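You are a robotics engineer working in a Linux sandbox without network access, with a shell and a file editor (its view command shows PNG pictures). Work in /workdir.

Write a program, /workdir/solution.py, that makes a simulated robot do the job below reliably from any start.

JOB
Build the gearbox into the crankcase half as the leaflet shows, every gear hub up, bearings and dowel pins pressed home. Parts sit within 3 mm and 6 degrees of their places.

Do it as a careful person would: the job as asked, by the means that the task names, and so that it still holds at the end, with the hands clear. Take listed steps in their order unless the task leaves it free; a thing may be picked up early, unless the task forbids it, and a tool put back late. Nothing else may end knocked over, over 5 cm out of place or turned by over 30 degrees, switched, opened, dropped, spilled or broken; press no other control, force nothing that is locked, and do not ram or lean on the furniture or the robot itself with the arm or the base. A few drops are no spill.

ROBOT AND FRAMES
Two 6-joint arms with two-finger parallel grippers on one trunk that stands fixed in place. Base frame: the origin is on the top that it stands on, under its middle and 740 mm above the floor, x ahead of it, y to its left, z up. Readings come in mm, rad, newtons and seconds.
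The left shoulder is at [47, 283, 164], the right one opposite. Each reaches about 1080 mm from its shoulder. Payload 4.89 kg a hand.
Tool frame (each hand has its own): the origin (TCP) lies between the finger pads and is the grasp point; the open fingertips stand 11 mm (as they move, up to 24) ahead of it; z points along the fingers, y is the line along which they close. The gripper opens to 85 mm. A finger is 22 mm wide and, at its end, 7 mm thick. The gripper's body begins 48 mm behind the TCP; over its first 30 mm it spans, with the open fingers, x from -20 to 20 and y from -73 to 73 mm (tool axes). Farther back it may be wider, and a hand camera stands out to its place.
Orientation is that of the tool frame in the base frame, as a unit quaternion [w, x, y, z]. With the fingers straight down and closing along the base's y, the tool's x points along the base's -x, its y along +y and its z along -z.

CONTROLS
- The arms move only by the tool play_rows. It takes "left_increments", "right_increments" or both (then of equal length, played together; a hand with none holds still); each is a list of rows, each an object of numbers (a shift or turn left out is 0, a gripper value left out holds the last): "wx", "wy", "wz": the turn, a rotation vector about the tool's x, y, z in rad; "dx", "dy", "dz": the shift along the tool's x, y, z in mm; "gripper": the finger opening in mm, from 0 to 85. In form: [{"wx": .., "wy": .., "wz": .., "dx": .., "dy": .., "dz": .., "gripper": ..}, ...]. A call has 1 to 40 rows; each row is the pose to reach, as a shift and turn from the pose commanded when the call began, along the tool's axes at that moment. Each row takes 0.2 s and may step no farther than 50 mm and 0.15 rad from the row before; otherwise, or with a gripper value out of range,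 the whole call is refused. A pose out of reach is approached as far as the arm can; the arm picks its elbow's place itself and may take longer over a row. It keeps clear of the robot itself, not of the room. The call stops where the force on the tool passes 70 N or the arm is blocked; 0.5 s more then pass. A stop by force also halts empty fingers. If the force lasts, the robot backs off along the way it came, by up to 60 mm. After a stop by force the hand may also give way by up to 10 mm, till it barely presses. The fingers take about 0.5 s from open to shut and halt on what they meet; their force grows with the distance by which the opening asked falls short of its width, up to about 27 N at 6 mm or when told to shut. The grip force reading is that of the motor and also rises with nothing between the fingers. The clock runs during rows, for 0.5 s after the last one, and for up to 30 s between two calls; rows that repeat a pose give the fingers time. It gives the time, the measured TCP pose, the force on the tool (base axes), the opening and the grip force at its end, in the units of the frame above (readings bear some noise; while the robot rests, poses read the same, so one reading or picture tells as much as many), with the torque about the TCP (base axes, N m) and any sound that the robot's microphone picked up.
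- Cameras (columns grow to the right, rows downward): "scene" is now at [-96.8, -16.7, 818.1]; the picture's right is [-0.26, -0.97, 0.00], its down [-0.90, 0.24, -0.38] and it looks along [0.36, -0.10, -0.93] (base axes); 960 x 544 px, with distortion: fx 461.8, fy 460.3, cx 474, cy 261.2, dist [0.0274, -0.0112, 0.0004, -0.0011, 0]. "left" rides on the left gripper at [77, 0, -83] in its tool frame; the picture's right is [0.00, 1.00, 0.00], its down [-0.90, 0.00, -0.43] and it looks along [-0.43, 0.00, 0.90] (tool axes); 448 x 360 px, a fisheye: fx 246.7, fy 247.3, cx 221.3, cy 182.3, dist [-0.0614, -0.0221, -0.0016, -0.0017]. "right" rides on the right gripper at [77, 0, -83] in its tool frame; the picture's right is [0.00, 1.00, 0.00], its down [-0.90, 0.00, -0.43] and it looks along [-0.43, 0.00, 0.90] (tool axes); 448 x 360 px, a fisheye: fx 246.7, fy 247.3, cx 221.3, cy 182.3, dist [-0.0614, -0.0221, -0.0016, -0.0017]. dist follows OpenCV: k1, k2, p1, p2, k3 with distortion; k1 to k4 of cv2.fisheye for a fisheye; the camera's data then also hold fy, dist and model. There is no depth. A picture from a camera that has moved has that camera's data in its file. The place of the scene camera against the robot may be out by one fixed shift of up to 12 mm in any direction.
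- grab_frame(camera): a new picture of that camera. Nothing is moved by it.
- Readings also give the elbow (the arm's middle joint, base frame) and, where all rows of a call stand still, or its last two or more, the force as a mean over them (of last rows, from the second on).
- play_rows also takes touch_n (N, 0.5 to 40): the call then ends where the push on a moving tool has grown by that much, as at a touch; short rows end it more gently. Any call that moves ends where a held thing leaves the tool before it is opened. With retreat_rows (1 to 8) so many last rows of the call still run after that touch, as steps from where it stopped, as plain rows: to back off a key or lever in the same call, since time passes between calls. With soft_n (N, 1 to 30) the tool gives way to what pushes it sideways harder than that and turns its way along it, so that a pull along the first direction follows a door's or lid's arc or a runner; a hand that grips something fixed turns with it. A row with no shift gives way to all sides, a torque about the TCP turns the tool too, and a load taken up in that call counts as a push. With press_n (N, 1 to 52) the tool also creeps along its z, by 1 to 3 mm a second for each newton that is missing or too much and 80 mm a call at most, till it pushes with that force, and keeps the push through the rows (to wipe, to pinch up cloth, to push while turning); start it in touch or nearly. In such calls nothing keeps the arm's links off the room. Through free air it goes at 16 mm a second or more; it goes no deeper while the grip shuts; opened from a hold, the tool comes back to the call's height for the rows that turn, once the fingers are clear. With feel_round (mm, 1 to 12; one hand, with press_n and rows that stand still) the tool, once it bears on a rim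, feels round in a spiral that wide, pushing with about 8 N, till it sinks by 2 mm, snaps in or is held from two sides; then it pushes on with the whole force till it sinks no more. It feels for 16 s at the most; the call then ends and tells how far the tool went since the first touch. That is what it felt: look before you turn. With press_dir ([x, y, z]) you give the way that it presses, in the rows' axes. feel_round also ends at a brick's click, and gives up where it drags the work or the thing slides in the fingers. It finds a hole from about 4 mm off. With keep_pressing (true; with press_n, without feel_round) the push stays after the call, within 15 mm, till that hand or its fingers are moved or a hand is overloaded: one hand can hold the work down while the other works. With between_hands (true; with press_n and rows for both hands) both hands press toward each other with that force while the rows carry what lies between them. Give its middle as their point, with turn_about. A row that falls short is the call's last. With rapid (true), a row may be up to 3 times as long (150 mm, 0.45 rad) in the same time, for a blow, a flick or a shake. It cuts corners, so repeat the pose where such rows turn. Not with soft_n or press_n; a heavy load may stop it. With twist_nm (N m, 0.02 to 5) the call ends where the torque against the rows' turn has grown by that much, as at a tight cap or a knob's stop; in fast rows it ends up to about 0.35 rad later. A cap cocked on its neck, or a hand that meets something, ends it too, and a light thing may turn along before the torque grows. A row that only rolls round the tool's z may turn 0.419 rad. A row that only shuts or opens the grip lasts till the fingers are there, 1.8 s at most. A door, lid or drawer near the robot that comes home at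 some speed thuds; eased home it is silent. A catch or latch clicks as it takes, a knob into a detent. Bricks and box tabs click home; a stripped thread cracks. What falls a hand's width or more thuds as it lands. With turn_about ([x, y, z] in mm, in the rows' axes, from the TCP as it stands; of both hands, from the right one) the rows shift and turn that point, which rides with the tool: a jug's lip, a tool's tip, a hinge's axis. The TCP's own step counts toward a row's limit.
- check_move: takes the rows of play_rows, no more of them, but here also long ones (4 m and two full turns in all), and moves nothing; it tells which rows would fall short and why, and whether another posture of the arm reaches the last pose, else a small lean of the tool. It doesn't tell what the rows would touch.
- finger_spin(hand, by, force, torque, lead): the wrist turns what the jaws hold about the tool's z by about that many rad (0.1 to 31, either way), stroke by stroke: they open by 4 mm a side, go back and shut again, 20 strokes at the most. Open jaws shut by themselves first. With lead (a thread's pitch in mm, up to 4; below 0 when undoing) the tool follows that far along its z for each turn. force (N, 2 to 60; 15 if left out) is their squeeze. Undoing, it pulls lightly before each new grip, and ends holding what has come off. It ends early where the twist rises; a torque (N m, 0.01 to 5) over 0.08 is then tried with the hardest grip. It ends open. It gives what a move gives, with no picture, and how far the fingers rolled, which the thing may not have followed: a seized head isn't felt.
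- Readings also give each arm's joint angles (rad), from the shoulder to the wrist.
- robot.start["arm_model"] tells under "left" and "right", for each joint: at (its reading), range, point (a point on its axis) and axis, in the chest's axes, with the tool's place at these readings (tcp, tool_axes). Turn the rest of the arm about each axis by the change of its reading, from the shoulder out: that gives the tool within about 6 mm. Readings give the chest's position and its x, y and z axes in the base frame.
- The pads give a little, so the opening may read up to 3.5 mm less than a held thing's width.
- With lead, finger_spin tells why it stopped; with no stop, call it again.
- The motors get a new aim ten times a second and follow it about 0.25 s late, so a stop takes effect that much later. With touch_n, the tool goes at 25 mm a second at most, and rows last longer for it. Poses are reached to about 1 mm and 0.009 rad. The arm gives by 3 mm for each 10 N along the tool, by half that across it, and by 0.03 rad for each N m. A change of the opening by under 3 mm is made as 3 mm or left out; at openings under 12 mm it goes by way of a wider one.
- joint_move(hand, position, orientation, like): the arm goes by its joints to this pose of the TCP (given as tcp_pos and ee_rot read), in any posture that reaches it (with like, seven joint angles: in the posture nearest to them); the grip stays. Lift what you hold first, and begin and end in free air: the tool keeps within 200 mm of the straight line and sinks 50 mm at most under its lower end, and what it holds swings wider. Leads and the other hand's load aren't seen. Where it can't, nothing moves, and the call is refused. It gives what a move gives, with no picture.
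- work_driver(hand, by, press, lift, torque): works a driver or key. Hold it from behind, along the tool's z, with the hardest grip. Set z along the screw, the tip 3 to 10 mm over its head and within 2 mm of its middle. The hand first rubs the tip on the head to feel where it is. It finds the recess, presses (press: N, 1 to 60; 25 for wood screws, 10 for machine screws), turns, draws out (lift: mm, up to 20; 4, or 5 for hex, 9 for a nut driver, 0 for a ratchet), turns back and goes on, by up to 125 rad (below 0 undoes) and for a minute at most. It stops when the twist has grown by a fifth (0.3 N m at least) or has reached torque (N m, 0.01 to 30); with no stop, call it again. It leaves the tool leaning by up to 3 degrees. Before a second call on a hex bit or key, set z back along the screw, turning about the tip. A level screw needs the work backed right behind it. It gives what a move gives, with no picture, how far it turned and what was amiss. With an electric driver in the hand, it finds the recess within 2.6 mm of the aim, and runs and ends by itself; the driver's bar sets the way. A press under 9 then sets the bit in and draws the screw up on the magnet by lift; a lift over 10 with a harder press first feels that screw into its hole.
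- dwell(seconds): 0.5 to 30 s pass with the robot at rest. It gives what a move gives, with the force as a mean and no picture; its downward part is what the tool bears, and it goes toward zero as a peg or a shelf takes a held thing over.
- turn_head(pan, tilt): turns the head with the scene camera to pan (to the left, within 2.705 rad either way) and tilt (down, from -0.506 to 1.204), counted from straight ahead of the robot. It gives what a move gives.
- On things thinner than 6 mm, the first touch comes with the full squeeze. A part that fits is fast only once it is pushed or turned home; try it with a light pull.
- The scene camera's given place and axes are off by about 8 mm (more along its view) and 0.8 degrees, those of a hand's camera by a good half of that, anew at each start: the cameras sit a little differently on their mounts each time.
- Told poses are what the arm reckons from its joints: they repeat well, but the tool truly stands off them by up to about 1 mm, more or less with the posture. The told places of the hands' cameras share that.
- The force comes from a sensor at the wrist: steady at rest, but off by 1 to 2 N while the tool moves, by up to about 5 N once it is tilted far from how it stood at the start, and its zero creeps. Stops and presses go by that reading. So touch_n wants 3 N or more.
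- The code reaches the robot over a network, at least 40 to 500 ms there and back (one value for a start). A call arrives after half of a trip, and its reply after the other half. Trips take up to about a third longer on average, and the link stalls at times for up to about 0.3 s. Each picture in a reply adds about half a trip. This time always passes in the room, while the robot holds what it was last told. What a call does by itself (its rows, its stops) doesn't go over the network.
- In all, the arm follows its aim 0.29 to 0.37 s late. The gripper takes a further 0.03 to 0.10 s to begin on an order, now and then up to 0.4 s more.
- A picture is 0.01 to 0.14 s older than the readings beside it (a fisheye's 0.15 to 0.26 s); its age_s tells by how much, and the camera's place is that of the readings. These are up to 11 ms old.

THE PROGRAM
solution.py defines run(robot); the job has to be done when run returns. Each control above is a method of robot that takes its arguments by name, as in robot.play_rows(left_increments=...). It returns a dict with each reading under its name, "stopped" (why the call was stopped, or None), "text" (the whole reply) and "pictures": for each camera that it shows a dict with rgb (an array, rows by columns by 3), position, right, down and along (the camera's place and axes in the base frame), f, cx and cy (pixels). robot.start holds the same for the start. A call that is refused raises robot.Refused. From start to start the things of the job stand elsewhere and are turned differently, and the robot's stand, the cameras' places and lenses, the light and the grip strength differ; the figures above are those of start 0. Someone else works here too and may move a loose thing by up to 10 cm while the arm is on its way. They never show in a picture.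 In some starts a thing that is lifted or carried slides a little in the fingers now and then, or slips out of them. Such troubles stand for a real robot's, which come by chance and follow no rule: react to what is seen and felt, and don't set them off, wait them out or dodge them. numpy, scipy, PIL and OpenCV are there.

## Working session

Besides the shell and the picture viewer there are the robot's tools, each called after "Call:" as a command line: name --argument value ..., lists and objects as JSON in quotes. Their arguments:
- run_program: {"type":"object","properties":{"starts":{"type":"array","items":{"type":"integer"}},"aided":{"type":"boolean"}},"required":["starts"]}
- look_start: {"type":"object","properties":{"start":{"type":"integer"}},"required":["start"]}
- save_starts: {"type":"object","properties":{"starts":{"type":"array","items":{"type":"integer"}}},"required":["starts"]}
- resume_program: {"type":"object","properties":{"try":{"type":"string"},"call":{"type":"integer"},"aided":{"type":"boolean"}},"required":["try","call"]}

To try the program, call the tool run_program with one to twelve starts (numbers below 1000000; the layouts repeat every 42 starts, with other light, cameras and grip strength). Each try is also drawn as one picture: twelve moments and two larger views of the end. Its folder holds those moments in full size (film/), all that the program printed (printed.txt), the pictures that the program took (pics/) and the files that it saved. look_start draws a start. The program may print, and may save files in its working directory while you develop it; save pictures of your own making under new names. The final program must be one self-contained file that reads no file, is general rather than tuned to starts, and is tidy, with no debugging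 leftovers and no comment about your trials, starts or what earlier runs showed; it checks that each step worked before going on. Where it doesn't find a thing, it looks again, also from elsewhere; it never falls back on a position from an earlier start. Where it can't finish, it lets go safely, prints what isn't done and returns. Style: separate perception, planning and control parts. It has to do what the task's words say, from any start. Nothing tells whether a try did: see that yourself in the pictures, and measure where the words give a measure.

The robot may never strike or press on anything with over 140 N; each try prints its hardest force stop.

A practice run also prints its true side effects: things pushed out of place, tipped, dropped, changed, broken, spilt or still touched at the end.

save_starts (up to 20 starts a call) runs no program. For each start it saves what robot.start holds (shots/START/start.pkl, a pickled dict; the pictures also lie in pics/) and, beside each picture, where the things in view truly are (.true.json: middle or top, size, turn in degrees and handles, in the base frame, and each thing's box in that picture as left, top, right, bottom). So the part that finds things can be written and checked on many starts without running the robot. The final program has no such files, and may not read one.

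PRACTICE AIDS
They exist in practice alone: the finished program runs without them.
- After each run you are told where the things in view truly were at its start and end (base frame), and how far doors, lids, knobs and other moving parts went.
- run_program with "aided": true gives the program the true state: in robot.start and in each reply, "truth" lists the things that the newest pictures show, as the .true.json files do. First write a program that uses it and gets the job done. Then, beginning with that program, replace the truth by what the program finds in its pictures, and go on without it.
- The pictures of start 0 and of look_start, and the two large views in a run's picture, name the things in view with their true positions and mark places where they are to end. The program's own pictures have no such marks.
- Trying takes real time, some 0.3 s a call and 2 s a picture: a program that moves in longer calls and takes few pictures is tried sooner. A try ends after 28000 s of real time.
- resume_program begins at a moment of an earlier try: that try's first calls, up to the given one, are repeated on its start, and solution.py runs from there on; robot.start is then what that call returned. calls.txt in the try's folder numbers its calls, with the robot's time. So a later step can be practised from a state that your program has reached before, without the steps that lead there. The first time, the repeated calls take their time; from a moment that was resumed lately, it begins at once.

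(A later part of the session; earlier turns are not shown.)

```bash
cd /workdir; cat src/a_base.py src/b_robot.py
```

```text
"""Build the gearbox into the crankcase half, in the order of the leaflet.

Lengths are in mm and angles in rad, in the base frame unless noted.
The file has five parts: models, perception, planning, control and the job itself.
"""
from dataclasses import dataclass, replace
from functools import cached_property
from itertools import takewhile

import cv2
import numpy as np
from scipy.optimize import least_squares
from scipy.sparse.csgraph import dijkstra
from scipy.spatial.transform import Rotation

# ======================================================================================
# Models: geometry, the parts and the crankcase
# ======================================================================================

HANDS = ("left", "right")
UP = np.array([0.0, 0.0, 1.0])
DOWN = np.diag([-1.0, 1.0, -1.0])       # fingers down, camera toward -x
DEG = np.pi / 180
TURNS = np.arange(0, 360, 10) * DEG


class Trouble(Exception):
    """A step did not work; the text says why."""


class Slipped(Trouble):
    """The held part has left the fingers."""


class Elsewhere(Trouble):
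    """A part does not lie as the plan took it to."""


class NoWay(Trouble):
    """There is no route for an arm."""


class Stuck(Trouble):
    """A part is on its shaft or in its hole, but not home."""


def rot(axis, angle):
    """Rotation matrices about a coordinate axis, for any array of angles."""
    angle = np.asarray(angle, float)
    matrix = np.zeros(angle.shape + (3, 3))
    i, j = (axis + 1) % 3, (axis + 2) % 3
    matrix[..., axis, axis] = 1
    matrix[..., i, i] = matrix[..., j, j] = np.cos(angle)
    matrix[..., j, i] = np.sin(angle)
    matrix[..., i, j] = -np.sin(angle)
    return matrix


def to_rotvec(matrix):
    return Rotation.from_matrix(matrix).as_rotvec()


def from_rotvec(vector):
    return Rotation.from_rotvec(vector).as_matrix()


def norm(vector):
    return np.linalg.norm(vector, axis=-1)


def wrap(angle, period=2 * np.pi):
    return (angle + period / 2) % period - period / 2


def heading(angle):
    """Level unit vectors at these angles."""
    angle = np.asarray(angle, float)
    return np.stack([np.cos(angle), np.sin(angle), 0 * angle], -1)


def at_height(point, z):
    return np.array([point[0], point[1], z], float)


def circle(radius, count=36):
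    return radius * heading(np.arange(count) * 2 * np.pi / count)


@dataclass
class Pose:
    """A place and a turn; both may carry leading array dimensions."""
    p: np.ndarray
    R: np.ndarray

    def __matmul__(self, other):
        return Pose(self.p + (self.R @ other.p[..., None])[..., 0], self.R @ other.R)

    def __getitem__(self, index):
        return Pose(self.p[index], self.R[index])

    def inverse(self):
        back = np.swapaxes(self.R, -1, -2)
        return Pose(-(back @ self.p[..., None])[..., 0], back)

    def apply(self, points):
        return np.asarray(points, float) @ self.R.T + self.p

    def moved(self, shift):
        return Pose(self.p + shift, self.R)

    def toward(self, other, share):
        turn = from_rotvec(share * to_rotvec(self.R.T @ other.R))
        return Pose(self.p + share * (other.p - self.p), self.R @ turn)

    @property
    def yaw(self):
        return np.arctan2(self.R[..., 1, 0], self.R[..., 0, 0])


def level_pose(x, y, yaw=0.0, z=0.0):
    return Pose(np.array([x, y, z], float), rot(2, yaw))


class Grid:
    """A level square raster: columns run along x and rows along y."""

    def __init__(self, middle, half, step, z=0.0):
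        self.step, self.z = step, z
        counts = np.ceil(np.broadcast_to(half, 2) / step).astype(int)
        self.origin = np.asarray(middle, float)[:2] - counts * step
        self.shape = (2 * counts[1] + 1, 2 * counts[0] + 1)

    def points(self):
        rows, columns = np.indices(self.shape)
        return np.stack([self.origin[0] + columns * self.step, self.origin[1] + rows * self.step,
                         np.full(self.shape, self.z)], -1)

    def widened(self, cells):
        counts = np.array(self.shape[::-1]) // 2
        return Grid(self.place(*counts), (counts + cells - 0.5) * self.step, self.step, self.z)

    def place(self, column, row):
        return self.origin + np.array([column, row]) * self.step

    def paint(self, shapes, count):
        """Paint (label, outline) pairs one over the other. Returns a soft mask for each of the labels 1 to count."""
        fine = 3
        image = np.zeros((self.shape[0] * fine, self.shape[1] * fine), np.uint8)
        for label, outline in shapes:
            cells = (outline[:, :2] - self.origin) / self.step * fine + (fine - 1) / 2
            cv2.fillPoly(image, [np.round(cells * 16).astype(np.int32)], label, shift=4)
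        return [cv2.resize((image == label).astype(np.float32), self.shape[::-1], interpolation=cv2.INTER_AREA)
                for label in range(1, count + 1)]


# The crankcase's frame lies on the table between the shafts, x toward the drum's socket.
THIN, THICK, RAIL, SOCKET = (0.0, 26.25), (0.0, -26.25), (46.0, 0.0), (75.6, 0.0)
DOWEL_HOLES = ((0.0, 83.2), (0.0, -91.4))
BOLT_HOLES = ((-56.6, -12.92), (-48.52, 43.68), (44.89, 60.08), (92.66, 28.5),
              (100.96, -21.19), (56.76, -57.44), (-43.51, -66.45))
RIM_CIRCLES = ((0.0, 28.5, 51.2), (0.2, -27.7, 58.5), (75.7, 0.0, 33.2))
RIM_Z, RIM_WIDTH = 48.5, 5.3
SHAFT_TOP, SHOULDER, RAIL_TOP, SOCKET_TOP = 108.5, 94.0, 94.0, 35.0
CASE_MIDDLE = (22.0, -4.0, RIM_Z)


def rim_outline(inset=0.0):
    """The rim's outer edge in the crankcase's frame: the hull of three circles."""
    normals = circle(1.0, 72)[:, :2]
    circles = np.array(RIM_CIRCLES)
    chosen = circles[np.argmax(normals @ circles[:, :2].T + circles[:, 2], axis=1)]
    return chosen[:, :2] + normals * (chosen[:, 2:] - inset)


@dataclass(frozen=True)
class Kind:
    """A sort of part. Its frame lies at its foot, z up its axis, x toward a fork's jaws."""
    name: str
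    family: str
    colour: str
    slices: tuple       # (radius, from z, to z) of the round pieces
    bore: float         # radius of the hole along the axis
    grip: float         # width between the pads
    grip_z: float       # height of the fingertips over its foot when it is taken upright
    period: int = 0     # degrees of turn after which it looks the same; 0 if it is round
    jaws: float = 0.0   # inner radius of a fork's jaws

    @property
    def radius(self):
        return max(piece[0] for piece in self.slices)

    @property
    def height(self):
        return max(piece[2] for piece in self.slices)

    @property
    def taken_by_hub(self):
        return self.family == "gear" and self.grip_z >= self.slices[0][2]


FORK_REACH, FORK_BLADE = 53.0, 4.0


def gear(size, colour, diameter):
    hub, bore = (11.0, 7.7) if colour == "black" else (15.0, 10.2)
    # Fingertips that rest on the face keep a gear from tipping. One with no face to speak of is taken by its teeth.
    grip, grip_z = (2 * hub, 10.0) if diameter > 2 * hub + 10 else (diameter - 2.5, 2.0)
    return Kind(f"{size} {colour} gear", "gear", colour, ((diameter / 2, 0, 10), (hub, 10, 17)), bore, grip, grip_z)


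BLACK_GEARS = [gear(size, "black", diameter) for size, diameter in
               (("smallest", 27.5), ("small", 38.0), ("large", 47.0), ("largest", 55.0))]
SILVER_GEARS = [gear(size, "silver", diameter) for size, diameter in
                (("largest", 80.0), ("large", 69.5), ("small", 61.0), ("smallest", 52.5))]
WIDE_FORK = Kind("wide shift fork", "fork", "orange", ((8.7, 0, 16),), 5.3, 17.3, 5.5, 360, 15.9)
NARROW_FORK = Kind("narrow shift fork", "fork", "yellow", ((8.7, 0, 16),), 5.3, 17.3, 5.5, 360, 11.7)
DRUM = Kind("shift drum", "drum", "black", ((6, 0, 12), (16, 12, 64), (13.5, 64, 70)), 0.0, 32.0, 40.0, 60)
SMALL_BEARING = Kind("small ball bearing", "bearing", "orange", ((16, 0, 10),), 6.0, 32.0, 2.5)
LARGE_BEARING = Kind("large ball bearing", "bearing", "blue", ((20, 0, 12),), 8.5, 40.0, 2.5)
DOWEL = Kind("dowel pin", "dowel", "yellow", ((5, 0, 20),), 0.0, 10.0, 13.0)
BLOCK = Kind("wooden block", "block", "orange", ((22, 0, 14),), 6.0, 34.0, 4.0, 90)
KINDS = BLACK_GEARS + SILVER_GEARS + [WIDE_FORK, NARROW_FORK, DRUM, SMALL_BEARING, LARGE_BEARING, DOWEL, BLOCK]


@dataclass(frozen=True)
class Step:
    """One part's place in the crankcase: heights are those of the part's foot."""
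    kind: Kind
    place: tuple
    entry: float        # where it meets its shaft or hole
    seat: float         # where it is home
    toward: tuple = None  # the shaft that a fork's jaws go round

    @property
    def yaw(self):
        return np.arctan2(*np.subtract(self.toward, self.place)[::-1]) if self.toward else 0.0

    @property
    def top(self):
        return self.seat + self.kind.height

    @property
    def pressed(self):
        return self.kind.family in ("bearing", "dowel")


def gear_pair(level):
    return [Step(gears[level], shaft, SHAFT_TOP, 26.0 + 17 * level)
            for gears, shaft in ((BLACK_GEARS, THIN), (SILVER_GEARS, THICK))]


LEAFLET = (gear_pair(0) + gear_pair(1) + [Step(WIDE_FORK, RAIL, RAIL_TOP, 53.0, THICK)]
           + gear_pair(2) + [Step(NARROW_FORK, RAIL, RAIL_TOP, 70.0, THIN)] + gear_pair(3)
           + [Step(DRUM, SOCKET, SOCKET_TOP, 23.0),
              Step(SMALL_BEARING, THIN, SHAFT_TOP, 95.0), Step(LARGE_BEARING, THICK, SHAFT_TOP, 95.0)]
           + [Step(DOWEL, hole, RIM_Z, 40.0) for hole in DOWEL_HOLES])


@dataclass(eq=False)
class Part:
    """A part as it was found."""
    kind: Kind
    pose: Pose
    score: float = 1.0  # how well it matched
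    pixel: float = 0.0  # mm to a pixel where it was seen

    @property
    def lying(self):
        return abs(self.pose.R[2, 2]) < 0.5

    @property
    def shows_yaw(self):
        return self.lying or self.kind.period > 0

    @property
    def sure(self):
        """Whether it was seen well enough to leave no doubt."""
        least = {"gear": 0.68, "dowel": 0.68, "drum": 0.6}.get(self.kind.family, 0.45)
        return self.pixel < 2.0 and self.score > least

    @property
    def yaw(self):
        """Where a fork's jaws point, or the top of a lying part."""
        return np.arctan2(self.pose.R[1, 2], self.pose.R[0, 2]) if self.lying else self.pose.yaw

    @property
    def middle(self):
        return self.pose.apply([24.0 if self.kind.jaws else 0.0, 0.0, self.kind.height / 2])

    def columns(self):
        """Upright cylinders (x, y, radius, top) that enclose it."""
        kind = self.kind
        if self.lying:
            count = int(kind.height / kind.radius) + 1
            along = np.linspace(0.6 * kind.radius, kind.height - 0.6 * kind.radius, count)
            return [(*self.pose.apply([0, 0, z])[:2], 1.2 * kind.radius, 2 * kind.radius) for z in along]
        x, y, z = self.pose.p
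        found = [(x, y, radius, z + top) for radius, _, top in kind.slices]
        if kind.jaws:
            found += [(*self.pose.apply([along, 0, 0])[:2], radius, z + FORK_BLADE)
                      for along, radius in ((16, 8), (28, 8), (FORK_REACH - 2, kind.jaws + 5))]
        return found


def lying_pose(kind, middle, yaw):
    """A drum or dowel on its side, its axis pointing along yaw."""
    return Pose(at_height(middle, kind.radius) - heading(yaw) * kind.height / 2, rot(2, yaw) @ rot(1, np.pi / 2))


# ======================================================================================
# Models: the robot and the room
# ======================================================================================

SHOULDER_AT = np.array([60.0, 420.0, 164.0])    # the left arm; the right one is its mirror image
MIRROR = np.diag([1.0, -1.0, 1.0])
UPPER_ARM, FOREARM, SIDE_OFFSET, WRIST, HAND_LENGTH = 425.0, 392.0, 134.0, 100.0, 242.0
JOINT_LOW = np.array([-2.917, -1.608, 0.3, -1.102, 0.37, -2.934])      # short of the stops and of stretched postures
JOINT_HIGH = np.array([2.917, 1.905, 2.757, 4.715, 2.77, 2.934])
CAMERA_IN_TOOL = Pose(np.array([77.0, 0.0, -83.0]),
                      np.array([[0, 1, 0], [-0.9026, 0, -0.4305], [-0.4305, 0, 0.9026]]).T)
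MAST = (((0, 0, 0), (0, 0, 8), 50), ((-5, 0, 100), (-165, 0, 850), 20), ((-120, 0, 830), (-120, 0, 850), 70))
MAST_PLATE = ((-110, -27, 45), (62, 27, 102))
LEAFLET_HALF, LEAFLET_SLOPE = 210.0, 1.98     # half its width, and how steeply its sheet rises from its foot
ARM_GAP, MAST_GAP, ROOM_GAP = 25.0, 14.0, 20.0      # what an arm keeps from either arm, the mast and the furniture
TRAVEL_FLOOR = 72.0                           # hands travel above the tallest loose part, wherever it may stand


def other(hand):
    return HANDS[1 - HANDS.index(hand)]


def fingertip(width):
    """How far the fingertips stand ahead of the TCP at this opening."""
    return np.sqrt(57.5 ** 2 - (width / 2 - 5.7) ** 2) - 33


def posture_of(hand, pose):
    """The arm's posture for a tool pose: (swing, wrist out, wrist up, pitch, wrist turn, tool turn)."""
    p, R = (pose.p @ MIRROR, MIRROR @ pose.R @ MIRROR) if hand == "right" else (pose.p, pose.R)
    d = p - HAND_LENGTH * R[..., 2] - SHOULDER_AT
    out = np.sqrt(np.maximum(d[..., 0] ** 2 + d[..., 1] ** 2 - SIDE_OFFSET ** 2, 0.0))
    swing = wrap(-np.arctan2(d[..., 1], d[..., 0]) - np.arctan2(SIDE_OFFSET, out))
    rest = rot(2, swing) @ R @ DOWN
    pitch = np.arctan2(rest[..., 0, 2], rest[..., 2, 2])
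    posture = np.stack([swing, out - WRIST * np.cos(pitch), d[..., 2] + WRIST * np.sin(pitch), pitch,
                        np.arccos(np.clip(rest[..., 1, 2], -1, 1)),
                        np.arctan2(rest[..., 1, 0], rest[..., 1, 1])], -1)
    return np.where((out > 0)[..., None], posture, [0, 0, 0, 0, 0, 0])


def joints_of(posture):
    swing, out, up, pitch, wrist, tool = np.moveaxis(posture, -1, 0)
    bend = (out ** 2 + up ** 2 - UPPER_ARM ** 2 - FOREARM ** 2) / (2 * UPPER_ARM * FOREARM)
    elbow = np.arccos(np.clip(bend, -1, 1))
    lift = np.arctan2(out, up) - np.arctan2(FOREARM * np.sin(elbow), UPPER_ARM + FOREARM * np.cos(elbow))
    return np.stack([swing, lift, elbow, lift + elbow - pitch, wrist, tool], -1)


def reach_gap(posture):
    """Ample where the joints are within their ranges; else below zero, the more so the farther out they are."""
    joints = joints_of(posture)
    spare = np.minimum(joints - JOINT_LOW, JOINT_HIGH - joints).min(-1)
    return np.where(spare > 0, 99.0, 200 * spare - 20)


class Body:
    """An arm in one or many postures: its tool's pose and its links as capsules."""

    def __init__(self, hand, posture):
        swing, lift, elbow, _, wrist, tool = np.moveaxis(joints_of(posture), -1, 0)
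        pitch, turn = posture[..., 3], rot(2, -swing)
        flip = MIRROR if hand == "right" else np.eye(3)
        side = turn[..., 1] @ flip
        along = lambda a: (np.sin(a)[..., None] * turn[..., 0] + np.cos(a)[..., None] * UP) @ flip
        upper, fore, link = along(lift), along(lift + elbow), along(pitch + np.pi / 2)
        R = flip @ turn @ rot(1, pitch) @ rot(0, wrist - np.pi / 2) @ rot(2, tool) @ DOWN @ flip
        base = SHOULDER_AT @ flip + 0 * side
        joint = base + UPPER_ARM * upper - 7 * side
        first = joint + FOREARM * fore
        second = first - 127 * side
        third = second + WRIST * link
        self.tool = Pose(third + HAND_LENGTH * R[..., 2], R)
        at = lambda *point: self.tool.p + R @ np.array(point, float)
        self.links = [
            (base - 160 * UP, base + 20 * UP, 60), (base - 38 * side, base - 158 * side, 60),
            (base - 138 * side, base - 138 * side + 400 * upper, 50), (joint - 20 * side, joint - 140 * side, 55),
            (joint + 10 * fore, joint + 390 * fore, 38), (first + 20 * side, first - 120 * side, 40),
            (second - 10 * link, second + 110 * link, 40), (at(0, 0, -262), at(0, 0, -100), 39),
            (at(45, 0, -105), at(85, 0, -98), 18), (at(-40, 0, -100), at(-40, 0, -105), 22),
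            (at(0, -58, -80), at(0, 58, -80), 18), (at(0, -58, -42), at(0, 58, -42), 16),
            (at(0, -48, 0), at(0, 48, 0), 11)]

    def balls(self, first, last=13):
        """Some of the links as rows of balls: centres and radii."""
        counts = (3, 3, 9, 3, 11, 4, 4, 6, 3, 1, 5, 5, 5)
        centres, radii = [], []
        for (start, end, radius), count in list(zip(self.links, counts))[first:last]:
            centres += [start + share * (end - start) for share in np.linspace(0, 1, count)]
            radii += [radius] * count
        return np.stack(centres, -2), np.array(radii, float)


def hand_balls(width):
    """The gripper in detail, as balls (x, y, z, radius) in the tool's frame."""
    half, tip, balls = width / 2, fingertip(width), []
    for side in (-1, 1):
        for x in (-10, -5, 0, 5, 10):
            balls += [(x, side * (half + out), tip - back, 1) for out, back in
                      ((1, 1), (6, 1), (12, 6), (1, 12), (12, 14), (12, 24), (1, 24), (1, 36))]
        for share in np.linspace(0, 1, 4):
            y, z = (half + 20) * (1 - share) + 60 * share, (tip - 44) * (1 - share) - 66 * share
            balls += [(x, side * y, z, 10) for x in (-9, 9)]
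        balls += [(x, side * (half + 14), tip - 33, 7) for x in (-7, 7)]
        balls += [(0, side * 55, -50, 19)] * bool(width > 50)
    balls += [(x, y, -58, 10) for x in (-18, 0, 18) for y in (-28, -14, 0, 14, 28)]
    balls += [(0, 0, -100, 39), (0, 0, -140, 39), (85, 0, -98, 21), (58, 0, -105, 18), (0, 0, -200, 41),
              (-44, -9, -97, 15), (-44, 9, -97, 15), (-44, 0, -112, 19)]
    return np.array(balls, float)


def finger_balls(tool, width):
    """Balls that cover the fingers in the hand camera's picture: centres and radii."""
    balls = hand_balls(width)
    balls = balls[balls[:, 2] > -70]
    balls[:, 1] += 3 * np.sign(balls[:, 1]) * (balls[:, 2] > -40)
    return tool.apply(balls[:, :3]), balls[:, 3] + 3


def mast_balls():
    """The mast and the arms' feet as balls that cover them in a picture: centres and radii."""
    balls = [(0, 0, z, 54) for z in (0, 25)] + [(x, 0, z, 34) for x in range(-100, 55, 15) for z in (70, 95)]
    balls += [(-5 - 160 * share, 0, 100 + 750 * share, 24) for share in np.linspace(0, 0.7, 24)]
    balls += [(SHOULDER_AT[0], side * SHOULDER_AT[1], 0, 82) for side in (-1, 1)]
    balls = np.array(balls, float)
    return balls[:, :3], balls[:, 3]


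def part_balls(part):
    """A held part as balls; its pose is given in the tool's frame."""
    kind = part.kind
    ring = circle(kind.radius - 4, 12)
    points = np.vstack([ring + z * UP for z in np.arange(4, kind.height, 12)])
    if kind.jaws:
        points = np.vstack([points, [(x, y, 4) for x, y in ((20, 0), (35, 0), (52, 17), (52, -17))]])
    return np.c_[part.pose.apply(points), np.full(len(points), 4.0)]


def hand_and_load(tool, width, held=None):
    """The gripper and what it holds as balls in the room: centres and radii."""
    balls = hand_balls(width) if held is None else np.vstack([hand_balls(width), part_balls(held)])
    return tool.p[..., None, :] + balls[:, :3] @ np.swapaxes(tool.R, -1, -2), balls[:, 3]


def lowest(balls):
    centres, radii = balls
    return (centres[..., 2] - radii).min(-1)


def capsule_gap(balls, capsules):
    """The least distance between balls and capsules; both may vary from posture to posture."""
    centres, radii = balls
    gap = np.inf
    for start, end, radius in capsules:
        start = np.asarray(start, float)[..., None, :]
        axis, offset = np.asarray(end, float)[..., None, :] - start, centres - start
        share = np.clip(np.sum(offset * axis, -1) / np.sum(axis * axis, -1), 0, 1)
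        gap = np.minimum(gap, (norm(offset - share[..., None] * axis) - radii).min(-1) - radius)
    return gap


def box_distance(points, low, high):
    outside = np.maximum(np.subtract(low, points), np.subtract(points, high))
    return norm(np.maximum(outside, 0)) + np.minimum(outside.max(-1), 0)


def prism_distance(sideways, above):
    return np.where((sideways > 0) & (above > 0), np.hypot(sideways, above), np.maximum(sideways, above))


class Room:
    """What stands round the robot. The furniture is fixed against the crankcase."""

    FURNITURE = (((440, -2000, -900), (900, 2000, 2000)),        # wall behind the table
                 ((-2000, 775, -900), (900, 1200, 2000)),        # wall to the left
                 ((-2000, 370, -900), (-340, 1200, 240)),        # tool cabinet
                 ((-2000, 370, -900), (-620, 1200, 520)),        # tool box on it
                 ((-70, -1500, -50), (240, -470, 35)),           # parts of the neighbouring job
                 ((-70, -1500, -50), (240, -740, 110)),
                 ((215, -1500, -50), (440, -650, 280)))          # its leaflet
    OUTLINE = Grid((20, 0), 200, 1.0)

    def __init__(self, case):
        self.case = case
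        self.leaflet_from_case = level_pose(215, -15)   # until it is found, it counts as wide and near
        self.leaflet_half = 280.0
        self.loose = []                                 # parts on the table
        self.built = []                                 # steps that are done
        inside = (self.OUTLINE.paint([(1, rim_outline())], 1)[0] > 0.5).astype(np.uint8)
        self.rim = (cv2.distanceTransform(1 - inside, cv2.DIST_L2, 0) - cv2.distanceTransform(inside, cv2.DIST_L2, 0))

    @property
    def leaflet(self):
        """The pose of the middle of the leaflet's foot."""
        return self.case @ self.leaflet_from_case

    def safe_height(self, point):
        """The height from which a hand over this point is free to go its way."""
        x, y, _ = self.case.inverse().apply(point)
        return SHAFT_TOP + 10 if -60 < x < 130 and abs(y) < 65 else TRAVEL_FLOOR + 3

    def seat(self, step, z=None, turn=0.0):
        """The pose of a step's part over its place, its foot at height z."""
        z = step.seat if z is None else z
        turn = np.asarray(turn, float)
        place = self.case.apply(at_height(step.place, z))
        return Pose(place + np.zeros(turn.shape + (3,)), rot(2, self.case.yaw + step.yaw + turn))

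    def table_grid(self, step):
        return Grid(self.case.apply([40, 150, 0]), (410, 640), step, 8.0)

    def on_table(self, points):
        """Which points are on the part of the table that belongs to this job."""
        x, y, _ = np.moveaxis(self.case.inverse().apply(points), -1, 0)
        return (x > -365) & (x < 440) & (y < 770) & ((y > -485) | (x < -70))

    def solids(self):
        """The crankcase and the leaflet as convex pieces, each given by its corners."""
        prism = lambda outline, top: np.vstack([np.c_[outline[:, :2], np.full(len(outline), z)] for z in (0, top)])
        pieces = [prism(rim_outline(-3), RIM_Z), prism(np.array([(-42, -110), (-42, 104), (70, 104), (70, -110)]), 16)]
        pieces += [prism(circle(radius, 12)[:, :2] + place, top) for place, radius, top in
                   ((THIN, 28, SHAFT_TOP), (THICK, 30, SHAFT_TOP), (RAIL, 9, RAIL_TOP), (SOCKET, 16, RAIL_TOP),
                    (DOWEL_HOLES[0], 10, 62), (DOWEL_HOLES[1], 10, 62))]
        tent = [(x, side * (self.leaflet_half + 6), z) for side in (-1, 1) for x, z in ((-8, 0), (134, 270), (200, 0))]
        return [self.case.apply(piece) for piece in pieces] + [self.leaflet.apply(tent)]

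    def columns(self, skip=None):
        posts = [(THIN, 7.5, SHOULDER), (THIN, 6, SHAFT_TOP), (THICK, 10, SHOULDER), (THICK, 8.5, SHAFT_TOP),
                 (RAIL, 5, RAIL_TOP), (SOCKET, 13, SOCKET_TOP)]
        posts += [(hole, 7, RIM_Z) for hole in BOLT_HOLES] + [(hole, 9.5, RIM_Z) for hole in DOWEL_HOLES]
        found = [(*self.case.apply(at_height(place, 0))[:2], radius, top) for place, radius, top in posts]
        for part in self.loose + [Part(step.kind, self.seat(step)) for step in self.built]:
            if part is not skip:
                found += part.columns()
        return np.array(found)

    def leaflet_distance(self, points):
        x, y, z = np.moveaxis(self.leaflet.inverse().apply(points), -1, 0)
        face = np.maximum(0.45 * z - 0.89 * x, z - 270)
        return prism_distance(np.abs(y) - self.leaflet_half, face)

    def furniture_gap(self, balls):
        centres, radii = balls
        local = self.case.inverse().apply(centres)
        gaps = [box_distance(local, low, high) for low, high in self.FURNITURE]
        gaps += [self.leaflet_distance(centres), centres[..., 2], box_distance(centres, *MAST_PLATE) + 8]
        return (np.min(gaps, axis=0) - radii).min(-1)

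    def things_gap(self, balls, skip=None):
        """The least distance of balls from the table and what stands on it."""
        centres, radii = balls
        gaps = np.minimum(centres[..., 2], self.leaflet_distance(centres) - 4)
        low = centres[..., 2] - radii < SHAFT_TOP + 40
        if low.any():
            points = centres[low]
            local = self.case.inverse().apply(points)
            cells = np.clip(np.round(local[:, :2] - self.OUTLINE.origin), 0, len(self.rim) - 1).astype(int)
            wall = self.rim[cells[:, 1], cells[:, 0]]
            near = np.min([prism_distance(np.maximum(wall, -wall - RIM_WIDTH), points[:, 2] - RIM_Z),
                           prism_distance(wall, points[:, 2] - 26),
                           box_distance(local, (-42, -110, -10), (70, 104, 16)),
                           box_distance(points, *MAST_PLATE) - 5], axis=0)
            least, most = points.min(0) - 60, points.max(0) + 60
            for x, y, radius, top in self.columns(skip):
                if least[0] < x + radius and x - radius < most[0] and least[1] < y + radius and y - radius < most[1]:
                    sideways = np.hypot(points[:, 0] - x, points[:, 1] - y) - radius
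                    near = np.minimum(near, prism_distance(sideways, points[:, 2] - top))
            gaps[low] = np.minimum(gaps[low], near)
        return (gaps - radii).min(-1)

    def arm_gap(self, hand, posture, idle=None):
        """The arm's room to spare from itself, the mast, the furniture and the other arm (given its posture)."""
        body = Body(hand, posture)
        far, wrists = body.balls(5), body.balls(1, 7)
        gaps = [reach_gap(posture),
                capsule_gap(far, body.links[:3]) - ARM_GAP,
                capsule_gap(body.balls(4, 5), body.links[:2]) - ARM_GAP,
                capsule_gap(body.balls(8), body.links[4:5]) - ARM_GAP,
                capsule_gap(body.balls(1), MAST) - MAST_GAP,
                self.furniture_gap(wrists) - ROOM_GAP,
                self.furniture_gap(body.balls(7, 10)) - 4,
                self.things_gap(body.balls(2, 7)) - 15,
                self.arms_gap(hand, body.balls(1), idle)]
        return np.min(gaps, axis=0)

    @staticmethod
    def arms_gap(hand, balls, idle):
        links = Body(other(hand), np.array([0, 300, 300, 0, 1.5, 0.]) if idle is None else idle).links
        return capsule_gap(balls, links[:1] if idle is None else links) - ARM_GAP
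```

```bash
cd /workdir; cat src/f_plan.py
```

```text
# ======================================================================================
# Planning
# ======================================================================================

LOOK_LIFTS = (75.0, 32.0)       # heights over a grasp from which the hand looks at the part
DETOUR = 9.0                    # the cost of putting a part down and taking it again
POSTURE_WEIGHTS = np.array([400, 1, 1, 250, 250, 110.0])    # mm of travel that each unit counts as
FOLDED = np.array([0.0, 80.0, 670.0, 0.0, np.pi / 2, 0.0])      # the hand drawn up and in, clear of all else
TABLE_GAP = 1.2                 # between the fingertips and the table where a lying part is taken
DOWEL_BITE = 6.5                # so much of a dowel's end lies between the pads at the least


@dataclass
class Move:
    """A part taken by one hand and brought somewhere."""
    hand: str
    grasp: Pose         # the tool where it takes the part
    held: Part          # the part in the tool's frame
    goal: Pose          # the part where it is let go
    cost: float
    fits: bool = True   # into the crankcase, or else onto the table

    def spent(self, failed):
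        """Whether this very move has failed before, or two that came from the same side with the same hand."""
        alike = [move for move in failed if move.hand == self.hand and norm(move.grasp.p - self.grasp.p) < 12
                 and move.grasp.R[:, 2] @ self.grasp.R[:, 2] > np.cos(8 * DEG)]
        return len(alike) > 1 or any(move.grasp.R[:, 0] @ self.grasp.R[:, 0] > np.cos(15 * DEG) for move in alike)


def opening_for(part):
    return part.kind.grip + (18 if part.lying else 10)


def grasp_poses(part, turns, tilts):
    """Tool poses that take a part between level pads, the hand leaning by tilts about the closing line."""
    kind = part.kind
    R = rot(2, turns) @ rot(1, tilts) @ DOWN
    slope, tip = np.sin(tilts), fingertip(kind.grip)
    if part.lying:
        # The pads reach as far past the axis as the table allows; leaning, they leave a dowel's far end free.
        spot = part.pose.apply([0, 0, 0.62 * kind.height if kind is DRUM else 0.5 * kind.height])
        depth = np.minimum((kind.radius - TABLE_GAP - 11 * np.abs(slope)) / np.cos(tilts), 11.0)
        ahead = np.maximum(DOWEL_BITE - kind.height / 2 - depth / (np.abs(slope) + 1e-9), 0) * (kind is DOWEL)
        spot = spot + R[..., 2] * [1, 1, 0] * (ahead / (np.abs(slope) + 1e-9))[..., None]
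        return Pose(spot + R[..., 2] * (depth - tip)[..., None], R)
    shift = np.clip(slope * 24, -6, 6)      # the pads' low corner is brought toward the part's axis
    rise = kind.grip_z + np.abs(slope) * 11 - slope * shift
    end = part.pose.p + rise[..., None] * UP + R[..., 0] * shift[..., None]
    return Pose(end - tip * R[..., 2], R)


def held_as(part, tool):
    """A part in the tool's frame once the jaws have shut on it.

    They centre it and turn a lying part straight. Round parts count as turned with the hand,
    and a dowel's foot is the end that points away from the hand.
    """
    kind, pose = part.kind, tool.inverse() @ part.pose
    if not kind.jaws:
        middle, axis = pose.apply(kind.height / 2 * UP), pose.R[:, 2]
        if part.lying:
            axis = np.sign(axis[0]) * np.array([tool.R[2, 2], 0, -tool.R[2, 0]]) * np.sign(tool.R[2, 2])
        if kind is DOWEL and axis[2] > 1e-6:
            axis = -axis
        R = rot(1, np.arctan2(axis[0], axis[2]))
        pose = Pose(middle - kind.height / 2 * R[:, 2], R)
    return Part(kind, Pose(pose.p * [1, 0, 1], pose.R))


def shortfall(gap, wanted):
    return np.maximum(wanted - gap, 0)


def tightness(arm, things, wanted=8):
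    """The cost of a pose that leaves the arm and the hand these gaps."""
    return 0.3 * shortfall(arm, 15) + 2 * shortfall(arm, 0) + 0.8 * shortfall(things, wanted)


def least_cost(goals):
    return min((cost for found in goals.values() for cost, _ in found), default=0.0)


def travel_between(start, goal):
    return norm((goal - start) * POSTURE_WEIGHTS)


class Planner:
    """Chooses hands, grasps, postures and routes in a room."""

    def __init__(self, room):
        self.room = room
        self.hands = []         # those whose cameras are calibrated
        self.random = np.random.default_rng(0)
        self.parked = {hand: self.parking_places(hand) for hand in HANDS}

    # ---- postures

    def parking_places(self, hand):
        """The folded arm, swung as far to either side as it can go."""
        places = [FOLDED]
        for swings in (np.arange(-0.5, -2.6, -0.5), (0.5, 1.0)):
            postures = [np.r_[swing, FOLDED[1:]] for swing in swings]
            places += takewhile(lambda posture: self.room.arm_gap(hand, posture[None])[0] > 0, postures)
        return places

    def column_gaps(self, hand, tools, lifts, width, skip=None):
        """Room to spare for the arm and for the hand, [lift, tool], as tools rise straight up."""
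        raised = Pose(tools.p + np.reshape(lifts, (-1, 1, 1)) * UP,
                      np.broadcast_to(tools.R, (len(lifts),) + tools.R.shape))
        postures = posture_of(hand, raised)
        arm = self.room.arm_gap(hand, postures)
        things = np.full(arm.shape, -99.0)
        free = arm > -10
        if free.any():
            balls = Body(hand, postures[free]).balls(1)
            beside = [self.room.arms_gap(hand, balls, idle) for idle in self.parked[other(hand)]]
            arm[free] = np.minimum(arm[free], np.max(beside, axis=0))
            things[free] = self.room.things_gap(hand_and_load(raised[free], width), skip)
        return arm, things

    def idle_postures(self, hand, tools, now):
        """Where the other arm may stand while this hand passes these poses, the handiest first."""
        balls = Body(hand, np.array([posture_of(hand, tool) for tool in tools])).balls(1)
        gap = lambda idle: self.room.arms_gap(hand, balls, idle).min()
        choices = sorted(self.parked[other(hand)], key=lambda idle: 5 * abs(idle[0] - now[0]) - min(gap(idle), 60))
        return [now] * bool(gap(now) >= min(max(map(gap, choices)) - 1, 30)) + choices[:3]

    def way_up(self, hand, tool, width, held):
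        """How far the tool is to rise to be free, as far as the arm can follow."""
        wanted = self.room.safe_height(tool.p) - lowest(hand_and_load(tool, width, held))
        lifts = np.linspace(0, max(wanted, 0), 16)
        arm = self.room.arm_gap(hand, posture_of(hand, Pose(tool.p + lifts[:, None] * UP, np.array([tool.R] * 16))))
        return lifts[np.cumprod(arm > min(arm[0] - 5, -12)).sum() - 1]

    # ---- grasps and places

    def grasp_gaps(self, hand, part, tools):
        """Room to spare for the arm and for the open hand on their way down to these poses round a part."""
        arm, things = self.column_gaps(hand, tools, (0.0, 6.0) + LOOK_LIFTS, opening_for(part) + 2, skip=part)
        return arm.min(0), np.minimum(things[0] + 6 * (things[0] > 0), things[1:].min(0))

    def grasps(self, hand, part, tilts, skews=(0,)):
        """The ways to take a part, cheapest first, as (cost, tilt, tool). Skewed jaws turn a lying part straight."""
        turns = np.r_[skews, np.add(skews, 180)] * DEG if part.lying else TURNS
        turns, tilts = (a.ravel() for a in np.meshgrid(turns, np.array(tilts) * DEG))
        tools = grasp_poses(part, part.yaw + turns, tilts)
        arm, things = self.grasp_gaps(hand, part, tools)
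        askew = np.abs(wrap(turns, np.pi))
        cost = tightness(arm, things) + 15 * askew * part.lying + 5 * (askew > 0.01) * bool(part.kind.jaws)
        return [(cost[i], tilts[i], tools[i]) for i in np.argsort(cost) if arm[i] > -8 and things[i] > 0.5]

    def fittings(self, hand, step, held):
        """The ways to fit a held part, cheapest first, as (cost, pose of the part where it is let go)."""
        kind = step.kind
        seats = self.room.seat(step, turn=[0.0] if kind.jaws else TURNS)
        tools = seats @ held.pose.inverse()
        travel = step.entry - step.seat
        lifts = np.r_[np.linspace(0, travel, 9), travel + 14, SHAFT_TOP + 12 - step.seat]
        arm, things = self.column_gaps(hand, tools, lifts, kind.grip + 8)
        things = np.minimum.accumulate(things[::-1])[::-1]
        level = np.argmax(things > 1.0, axis=0)
        each = np.arange(len(level))
        drop, things, arm = lifts[level], things[level, each], arm.min(0)
        cost = tightness(arm, things, 5) + 0.4 * drop
        allowed = {"gear": min(35, max(travel - 30, 0)), "dowel": 2.2}.get(kind.family, 0)
        return [(cost[i], seats[i].moved(drop[i] * UP)) for i in np.argsort(cost)
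                if arm[i] > -8 and things[i] > 1.0 and drop[i] <= allowed]

    def standings(self, hand, part, held):
        """A way to stand a lying part up on the table, to be taken again from above, as (cost, pose of the part)."""
        for spot in self.open_spots(part)[:4]:
            for goal in self.set_downs(hand, part, held, level_pose(0, 0), spot):
                return [(DETOUR, goal)]
        return []

    def direct_moves(self, part, step, goals):
        """Moves that fit the part or stand it up, cheapest first. The goals of each hold are kept for further calls."""
        moves = []
        best_tilt = 45 if part.lying else 0
        for hand in self.hands:
            for cost, tilt, tool in self.grasps(hand, part, (-55, -45, -35, 35, 45, 55) if part.lying else (0,)):
                held = held_as(part, tool)
                if held.pose.R[2, 2] > -0.5:
                    continue
                for fits in (True, False)[:1 + part.lying]:
                    hold = (hand, fits, *held.pose.R.round(2).ravel() + 0.0)
                    if hold not in goals:
                        goals[hold] = self.fittings(hand, step, held)[:1] if fits else self.standings(hand, part, held)
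                    moves += [Move(hand, tool, held, goal, cost + more + 0.2 * abs(abs(tilt) / DEG - best_tilt), fits)
                              for more, goal in goals[hold]]
        return sorted(moves, key=lambda move: move.cost)

    def open_spots(self, part):
        """Free places on the table for a part, the handiest first."""
        room = self.room
        x, y = np.meshgrid(np.arange(-140, 200, 20.0), np.arange(-420, 460, 20.0))
        spots = room.case.apply(np.c_[x.ravel(), y.ravel(), np.zeros(x.size)])
        size = 36 if part.kind.jaws or part.kind is DRUM else part.kind.radius
        free = np.minimum(room.leaflet_distance(spots) - 30, norm(spots - room.case.apply([20, 0, 0])) - 120)
        for x, y, radius, _ in room.columns(part):
            free = np.minimum(free, norm(spots - [x, y, 0]) - radius)
        bases = np.array([norm(spots - at_height(SHOULDER_AT @ flip, 0)) for flip in (np.eye(3), MIRROR)])
        cost = (shortfall(free - size, 55) + 0.5 * shortfall(bases.min(0), 330) + shortfall(norm(spots), 190)
                + 0.03 * norm(spots - part.middle))
        chosen = []
        for i in np.argsort(cost):
            if free[i] - size > 15 and all(norm(spots[i] - spot) > 70 for spot in chosen):
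                chosen.append(spots[i])
        return chosen[:8]

    def set_downs(self, hand, part, held, resting, spot):
        """Poses in which a held part can be put on a spot, the same way up as in a resting pose; roomiest first."""
        turned = rot(2, TURNS)
        offset = resting.p - at_height(Part(part.kind, resting).middle, 0)
        goals = Pose(spot + turned @ offset, turned @ resting.R)
        arm, things = self.grasp_gaps(hand, part, goals @ held.pose.inverse())
        return [goals[i] for i in np.argsort(-np.minimum(arm, 40)) if arm[i] > 2 and things[i] > 3]

    def shifting_move(self, part, step, goals, failed):
        """The cheapest move that brings an awkward part to a spot from where it is handy to fit, if there is one."""
        skews = (-30, -15, 0, 15, 30) if part.kind is DOWEL else (0,)
        grasps = sorted(((cost + 0.3 * abs(tilt) / DEG, hand, tool) for hand in self.hands
                         for cost, tilt, tool in self.grasps(hand, part, range(-60, 61, 10), skews)),
                        key=lambda grasp: grasp[0])
        spots, verdicts, tried = self.open_spots(part), {}, list(failed)

        def handy(number, goal):
            turn = round(Part(part.kind, goal).yaw / (20 * DEG)) if part.lying or part.kind.jaws else 0
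            if (number, turn) not in verdicts:
                pose, part.pose = part.pose, goal
                moves = self.direct_moves(part, step, goals)
                part.pose = pose
                verdicts[number, turn] = bool(moves) and moves[0].cost < least_cost(goals) + DETOUR / 2
            return verdicts[number, turn]

        for cost, hand, tool in grasps:
            held = held_as(part, tool)
            move = Move(hand, tool, held, None, cost + DETOUR, False)
            if len(tried) < 30 and not move.spent(tried):
                tried.append(move)
                for number, spot in enumerate(spots):
                    for goal in self.set_downs(hand, part, held, tool @ held.pose, spot):
                        if handy(number, goal):
                            return replace(move, goal=goal)
        return None

    def best_move(self, part, step, failed):
        """The best move with this part for a step, given those that have failed; None if there is none."""
        goals = {}
        moves = [move for move in self.direct_moves(part, step, goals) if not move.spent(failed)]
        if part.lying and sum(move.fits for move in failed) > 1:       # slanted holds have had their chances
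            moves = [move for move in moves if not move.fits] or moves
        if not moves or moves[0].cost > least_cost(goals) + DETOUR:
            shift = self.shifting_move(part, step, goals, failed)
            if shift and (not moves or moves[0].cost > least_cost(goals) + shift.cost):
                return shift
        return moves[0] if moves else None

    def presses(self, step, width, hand, now):
        """Hands and upright tool poses with the fingertips on top of a fitted part; those near this pose come first."""
        top = self.room.seat(step, step.top + fingertip(width)).p
        tools = Pose(np.array([top] * len(TURNS)), rot(2, TURNS + (now @ Pose(0 * UP, DOWN)).yaw) @ DOWN)
        found = []
        for each in self.hands:
            arm, things = self.column_gaps(each, tools, (1.5, 15.0, 40.0), width)
            arm, things = arm.min(0), things.min(0)
            cost = tightness(arm, things, 4) + 3 * np.abs(wrap(TURNS)) + 5 * (TURNS > 0) + 20 * (each != hand)
            found += [(cost[i], each, tools[i]) for i in np.flatnonzero((arm > -8) & (things > 0.5))]
        return [choice[1:] for choice in sorted(found, key=lambda choice: choice[0])]

    # ---- views

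    def views(self, hand, target, distances, tilts):
        """Tool poses from which the hand's camera looks down at a point."""
        turns, tilts, distances = (a.ravel() for a in np.meshgrid(TURNS, np.array(tilts) * DEG, distances))
        R = rot(2, turns) @ rot(1, tilts) @ DOWN
        along = R @ CAMERA_IN_TOOL.R[:, 2]
        tools = Pose(target - along * distances[:, None] - R @ CAMERA_IN_TOOL.p, R)
        arm, things = self.column_gaps(hand, tools, (0.0,), 85.0)
        high = lowest(hand_and_load(tools, 85.0)) > TRAVEL_FLOOR
        return [tools[i] for i in np.flatnonzero((arm[0] > 2) & (things[0] > 22) & high & (along[:, 2] < -0.65))]

    def views_of_table(self, target, postures):
        """Hands and tool poses with a free line of sight to a spot on the table, the best first."""
        found = []
        for hand in self.hands:
            for tool in self.views(hand, target, np.array([235.0, 320.0]), range(-60, 61, 15)):
                eye, posture = (tool @ CAMERA_IN_TOOL).p, posture_of(hand, tool)
                sight = (np.linspace(eye, target, 9)[2:-1], np.full(6, 12.0))
                fixed = min(capsule_gap(sight, list(MAST) + Body(hand, posture).links[:5]),
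                            self.room.arms_gap(hand, sight, None), box_distance(sight[0], *MAST_PLATE).min() - 12,
                            self.room.leaflet_distance(sight[0]).min() - 12)
                cost = (shortfall(fixed, 30) * 8 + norm(eye - target) + norm(eye[:2] - target[:2])
                        + 0.05 * travel_between(postures[hand], posture))
                found.append((cost, hand, tool))
        return [choice[1:] for choice in sorted(found, key=lambda choice: choice[0])]

    def views_round(self, hand, target, count):
        """Views of a point with the fingers as upright as may be, spread over the wrist's range."""
        for tilts, distances in (((0,), (205, 250)), ((-15, 0, 15), (205, 250)), (range(-60, 61, 15), (230, 300))):
            tools = self.views(hand, target, np.array(distances, float), tilts)
            turns = np.array([posture_of(hand, tool)[5] for tool in tools])
            if len(tools) >= count and np.ptp(turns) > 2.5:
                break
        if not tools:
            return []
        spread = min(np.ptp(turns), 2 * np.pi * (count - 1) / count)
        wanted = (turns.min() + turns.max()) / 2 + np.linspace(-spread / 2, spread / 2, count)
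        heights = np.array([tool.p[2] for tool in tools])
        return [tools[np.argmin(np.abs(turns - turn) + 0.002 * (-1) ** k * heights)] for k, turn in enumerate(wanted)]

    # ---- routes

    def route(self, hand, start, goal, idle, width, held=None):
        """Postures from start to goal between which the arm can go straight. Raises NoWay if there are none."""
        ends = np.array([start, goal])

        def gaps(postures):
            balls = hand_and_load(Body(hand, postures).tool, width, held)
            return np.stack([self.room.arm_gap(hand, postures, idle), self.room.things_gap(balls) - 12,
                             lowest(balls) - TRAVEL_FLOOR], -1)

        owed = np.clip(1.0 - gaps(ends), 0, 200)

        def free(postures):
            # Close to an end the arm may be as tight as it is there.
            near = np.clip(1.5 - travel_between(postures[:, None], ends) / 100, 0, 1)
            return np.all(gaps(postures) + (near[..., None] * owed).max(1) >= 0, axis=-1)

        def passable(a, b):
            return free(np.linspace(a, b, int(travel_between(a, b) / 10) + 2)).all()

        if passable(start, goal):
            return [start, goal]
        for wildness in (0.0, 1.0, 2.0):
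            nodes = self.waypoints(start, goal, wildness, held is not None)
            nodes = np.vstack([ends, nodes[free(nodes)]])
            lengths = travel_between(nodes[:, None], nodes) + 40
            sound = set()
            for _ in range(250):
                before = dijkstra(lengths, indices=1, return_predecessors=True)[1]
                if before[0] < 0:
                    break
                path = [0]
                while path[-1] != 1:
                    path.append(before[path[-1]])
                for edge in set(zip(path, path[1:])) - sound:
                    if passable(*nodes[list(edge)]):
                        sound.add(edge)
                    else:
                        lengths[edge] = lengths[edge[::-1]] = 0
                if sound.issuperset(zip(path, path[1:])):
                    return list(nodes[path])
        raise NoWay(f"the {hand} arm has no way there")

    def waypoints(self, start, goal, wildness, holding):
        """Postures to go by: above and beside the straight way, and scattered more widely if asked."""
        nodes = []
        for share, turned in ((0, 0), (0, 1), (0.5, 0.5), (1, 0), (1, 1)):
            base = start + (goal - start) * [share, share, share, turned, turned, turned]
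            nodes += [base + [0, out, up, 0, 0, 0] for out in (-120, 0, 120) for up in (0, 50, 120, 220, 350)]
        nodes = np.array(nodes)
        spread = wildness * np.array([0.3, 90, 60, 0.1 if holding else 0.25, 0.1 if holding else 0.25, 0.5])
        return np.vstack([nodes, nodes + self.random.normal(size=nodes.shape) * spread]) if wildness else nodes
```

```bash
cd /workdir; cat src/g_control.py
```

```text
# ======================================================================================
# Control
# ======================================================================================

ROW_KEYS = ("dx", "dy", "dz", "wx", "wy", "wz")
GIVE = np.array([0.15, 0.15, 0.3])      # mm that the arm bends for each newton, along the tool's axes


def eased(count):
    """Shares of a way, row by row, that start and end gently."""
    speeds = np.minimum(np.arange(1, count + 1), np.arange(count, 0, -1)).clip(0, 3)
    return np.cumsum(speeds) / speeds.sum()


class Arm:
    """One arm: its readings, the pose that it is aiming at, and its moves."""

    def __init__(self, robot, hand):
        self.robot, self.hand = robot, hand
        self.mount = np.zeros(6)        # its camera's error
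        self.held = None                # the part in its fingers, in the tool's frame
        self.snaps = 0                  # how often a push fit was heard to go home
        self.zero = np.zeros(3)
        self.read(robot.start)
        self.aim = self.pose

    def read(self, reply):
        w, x, y, z = reply[f"{self.hand}_ee_rot"]
        self.pose = Pose(np.array(reply[f"{self.hand}_tcp_pos"], float), Rotation.from_quat([x, y, z, w]).as_matrix())
        self.force = np.array(reply[f"{self.hand}_force"], float)
        self.width = reply[f"{self.hand}_width"]
        self.snaps += "snap" in str(reply.get("heard"))

    @property
    def posture(self):
        return posture_of(self.hand, self.aim)

    @property
    def push(self):
        """The force on the tool since the last tare."""
        return self.force - self.zero

    def tare(self):
        self.zero = self.force

    # ---- moves

    def send(self, poses, grip, options):
        """One call with a row for each pose. Returns why it was stopped, if it was."""
        steps = [self.aim.inverse() @ pose for pose in poses]
        rows = [dict(zip(ROW_KEYS, map(float, np.r_[step.p, to_rotvec(step.R)]))) for step in steps]
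        if grip is not None:
            rows[0]["gripper"] = float(grip)
        try:
            reply = self.robot.play_rows(**{f"{self.hand}_increments": rows}, **options)
        except self.robot.Refused as refusal:
            raise Trouble(f"a move of the {self.hand} arm was refused: {refusal}")
        self.read(reply)
        if any("out of reach" in key for key in reply):
            self.aim = self.pose
            raise Trouble(f"the {self.hand} arm fell short")
        return reply["stopped"]

    def play(self, poses, grip=None, **options):
        """Go through these poses, one a row. Returns False if a touch or anything else cut the way short."""
        poses, restarts = list(poses), 0
        while poses:
            count = next((k for k, pose in enumerate(poses[:40]) if norm(to_rotvec(self.aim.R.T @ pose.R)) > 2.8), 40)
            batch = poses[:count]
            stopped = self.send(batch, grip, options)
            done, self.aim = self.where_stopped([self.aim] + batch) if stopped else (count, batch[-1])
            if self.held and self.width < self.held.kind.grip - 3:
                kind, self.held = self.held.kind, None
                raise Slipped(f"the {kind.name} has slipped out")
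            poses = poses[done:]
            if stopped:
                # The robot also stops where the fingertips leave a thing that they only rested on.
                if "left the tool" not in stopped or restarts > 2:
                    return False
                poses, restarts = [self.aim.toward(poses[0], 0.5)] + poses, restarts + 1
        return True

    def where_stopped(self, way):
        """How many rows of a way were done, and the aim: on that way, as far beyond the tool as the arm has given."""
        place = self.pose.p - self.pose.R @ (self.pose.R.T @ self.push * GIVE)
        dense = [(row, a.toward(b, share)) for row, (a, b) in enumerate(zip(way, way[1:]))
                 for share in np.linspace(0, 1, 6)]
        row, nearest = min(dense, key=lambda each: norm(each[1].p - place)
                           + 100 * norm(to_rotvec(each[1].R.T @ self.pose.R)))
        return row, nearest if norm(nearest.p - place) < 2.5 else Pose(place, self.pose.R)

    def line(self, goal, step=30.0, grip=None, **options):
        """Go straight to a pose, by at most so many mm a row."""
        length = max(norm(goal.p - self.aim.p), norm(to_rotvec(self.aim.R.T @ goal.R)) * step / 0.1)
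        count = int(length / step) + 1
        shares = np.arange(1, count + 1) / count if step < 6 else eased(count + 2 * (length > 8))
        return self.play([self.aim.toward(goal, share) for share in shares], grip, **options)

    def shift(self, by, step=30.0, grip=None, **options):
        return self.line(self.aim.moved(by), step, grip, **options)

    def follow(self, postures, grip=None):
        """Go along a route, slowing at its corners."""
        poses, pace = [], 0.7 if self.held else 1.0
        for start, end in zip(postures, postures[1:]):
            dense = np.linspace(start, end, 50)
            tools = Body(self.hand, dense).tool
            turns = Rotation.from_matrix(np.swapaxes(tools.R[:-1], 1, 2) @ tools.R[1:]).magnitude()
            efforts = np.max([norm(np.diff(tools.p, axis=0)) / 46, turns / 0.14,
                              np.abs(np.diff(joints_of(dense), axis=0)).max(1) / 0.2], axis=0)
            efforts = np.r_[0, np.cumsum(efforts + 1e-9)]
            shares = np.interp(eased(int(efforts[-1] / pace) + 3) * efforts[-1], efforts, np.linspace(0, 1, 50))
            poses += [Body(self.hand, start + share * (end - start)).tool for share in shares]
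        self.tare()
        if not self.play(poses, grip):
            raise Trouble(f"the {self.hand} arm was stopped on its way")
        self.aim = self.aim.toward(self.pose, 0.3)      # so that errors in the reckoned aim do not add up

    def settle(self, goal):
        """Bring the measured pose to the goal."""
        for _ in range(2):
            miss = Pose(goal.p - self.pose.p, goal.R @ self.pose.R.T)
            if norm(miss.p) < 0.3 and norm(to_rotvec(miss.R)) < 0.008:
                break
            self.line(Pose(self.aim.p + miss.p, miss.R @ self.aim.R))

    def set_grip(self, width):
        self.play([self.aim] * 2, width)

    def let_go(self, spare):
        self.held = None
        self.set_grip(min(self.width + spare, 85.0))

    # ---- work by touch

    @property
    def foot(self):
        """The height of the held part's foot."""
        return (self.pose @ self.held.pose).p[2]

    @property
    def tips(self):
        """The height of the upright hand's fingertips."""
        return self.pose.p[2] - fingertip(self.width)

    def sink(self, foot, limit, step=2.0):
        """Lower the held part to this height unless it takes more than limit newtons. True if it got there."""
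        self.shift((foot - (self.aim @ self.held.pose).p[2]) * UP, step, touch_n=limit)
        return self.foot < foot + 1.5

    def lean(self, force):
        """Bear down with about this force."""
        self.shift((self.push[2] - force) * GIVE[2] * UP, 1.5)

    def yield_sideways(self, gain):
        self.shift(np.clip(self.push * [gain, gain, 0], -2, 2))

    def feel_round(self, centre, radius=4.0, pitch=0.8):
        """Slide the held part in a widening spiral under a light push. True as soon as it sinks or catches."""
        self.lean(4.0)
        level = self.foot
        for inner in np.arange(0.0, radius, pitch):
            count = int(np.clip(2 * np.pi * (inner + pitch) / pitch, 8, 20))
            shares = np.arange(1, count + 1) / count
            ring = at_height(centre, self.aim.p[2]) + (inner + pitch * shares)[:, None] * heading(2 * np.pi * shares)
            if not self.play([Pose(point, self.aim.R) for point in ring], touch_n=5) or self.foot < level - 0.7:
                return True
        return False

    def thread(self, foot):
        """Work the held part down to this height, onto a shaft or into a hole. True if it got there."""
        centre, blocked = self.aim.p.copy(), []
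        for _ in range(10):
            if self.sink(foot, 10):
                if norm(self.push[:2]) > 2:
                    self.yield_sideways(0.17)
                return True
            self.lean(8)
            tries = sum(abs(level - self.foot) < 0.6 for level in blocked)
            blocked.append(self.foot)
            if tries >= 4:
                break
            if self.push[2] > 5 and (norm(self.push[:2]) < 1.6 or tries == 2):
                if not self.feel_round(centre):
                    break
            else:
                self.yield_sideways(0.25)
        return False

    def swing_home(self, seat):
        """Lower a fork on its rail, and sweep its jaws to and fro on the hub till they slip past it."""
        start = self.aim.R
        self.sink(seat + 10, 8, 5.0)
        for angle in np.r_[0:2, 2:-3:-1, -3:5, 5:-7:-1]:
            if norm(self.push[:2]) > 2:
                self.yield_sideways(0.15)
            self.line(Pose(self.aim.p, rot(2, angle * DEG) @ start), 2.0)
            self.sink(seat, 6, 1.5)
            if self.foot < seat + 3:
                return True
            self.lean(4.0)
        return False

    def press(self, force):
        """Bear down on what lies under the fingertips, harder and harder."""
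        for _ in range(6):
            if self.push[2] > force - 4:
                break
            self.lean(force)
```

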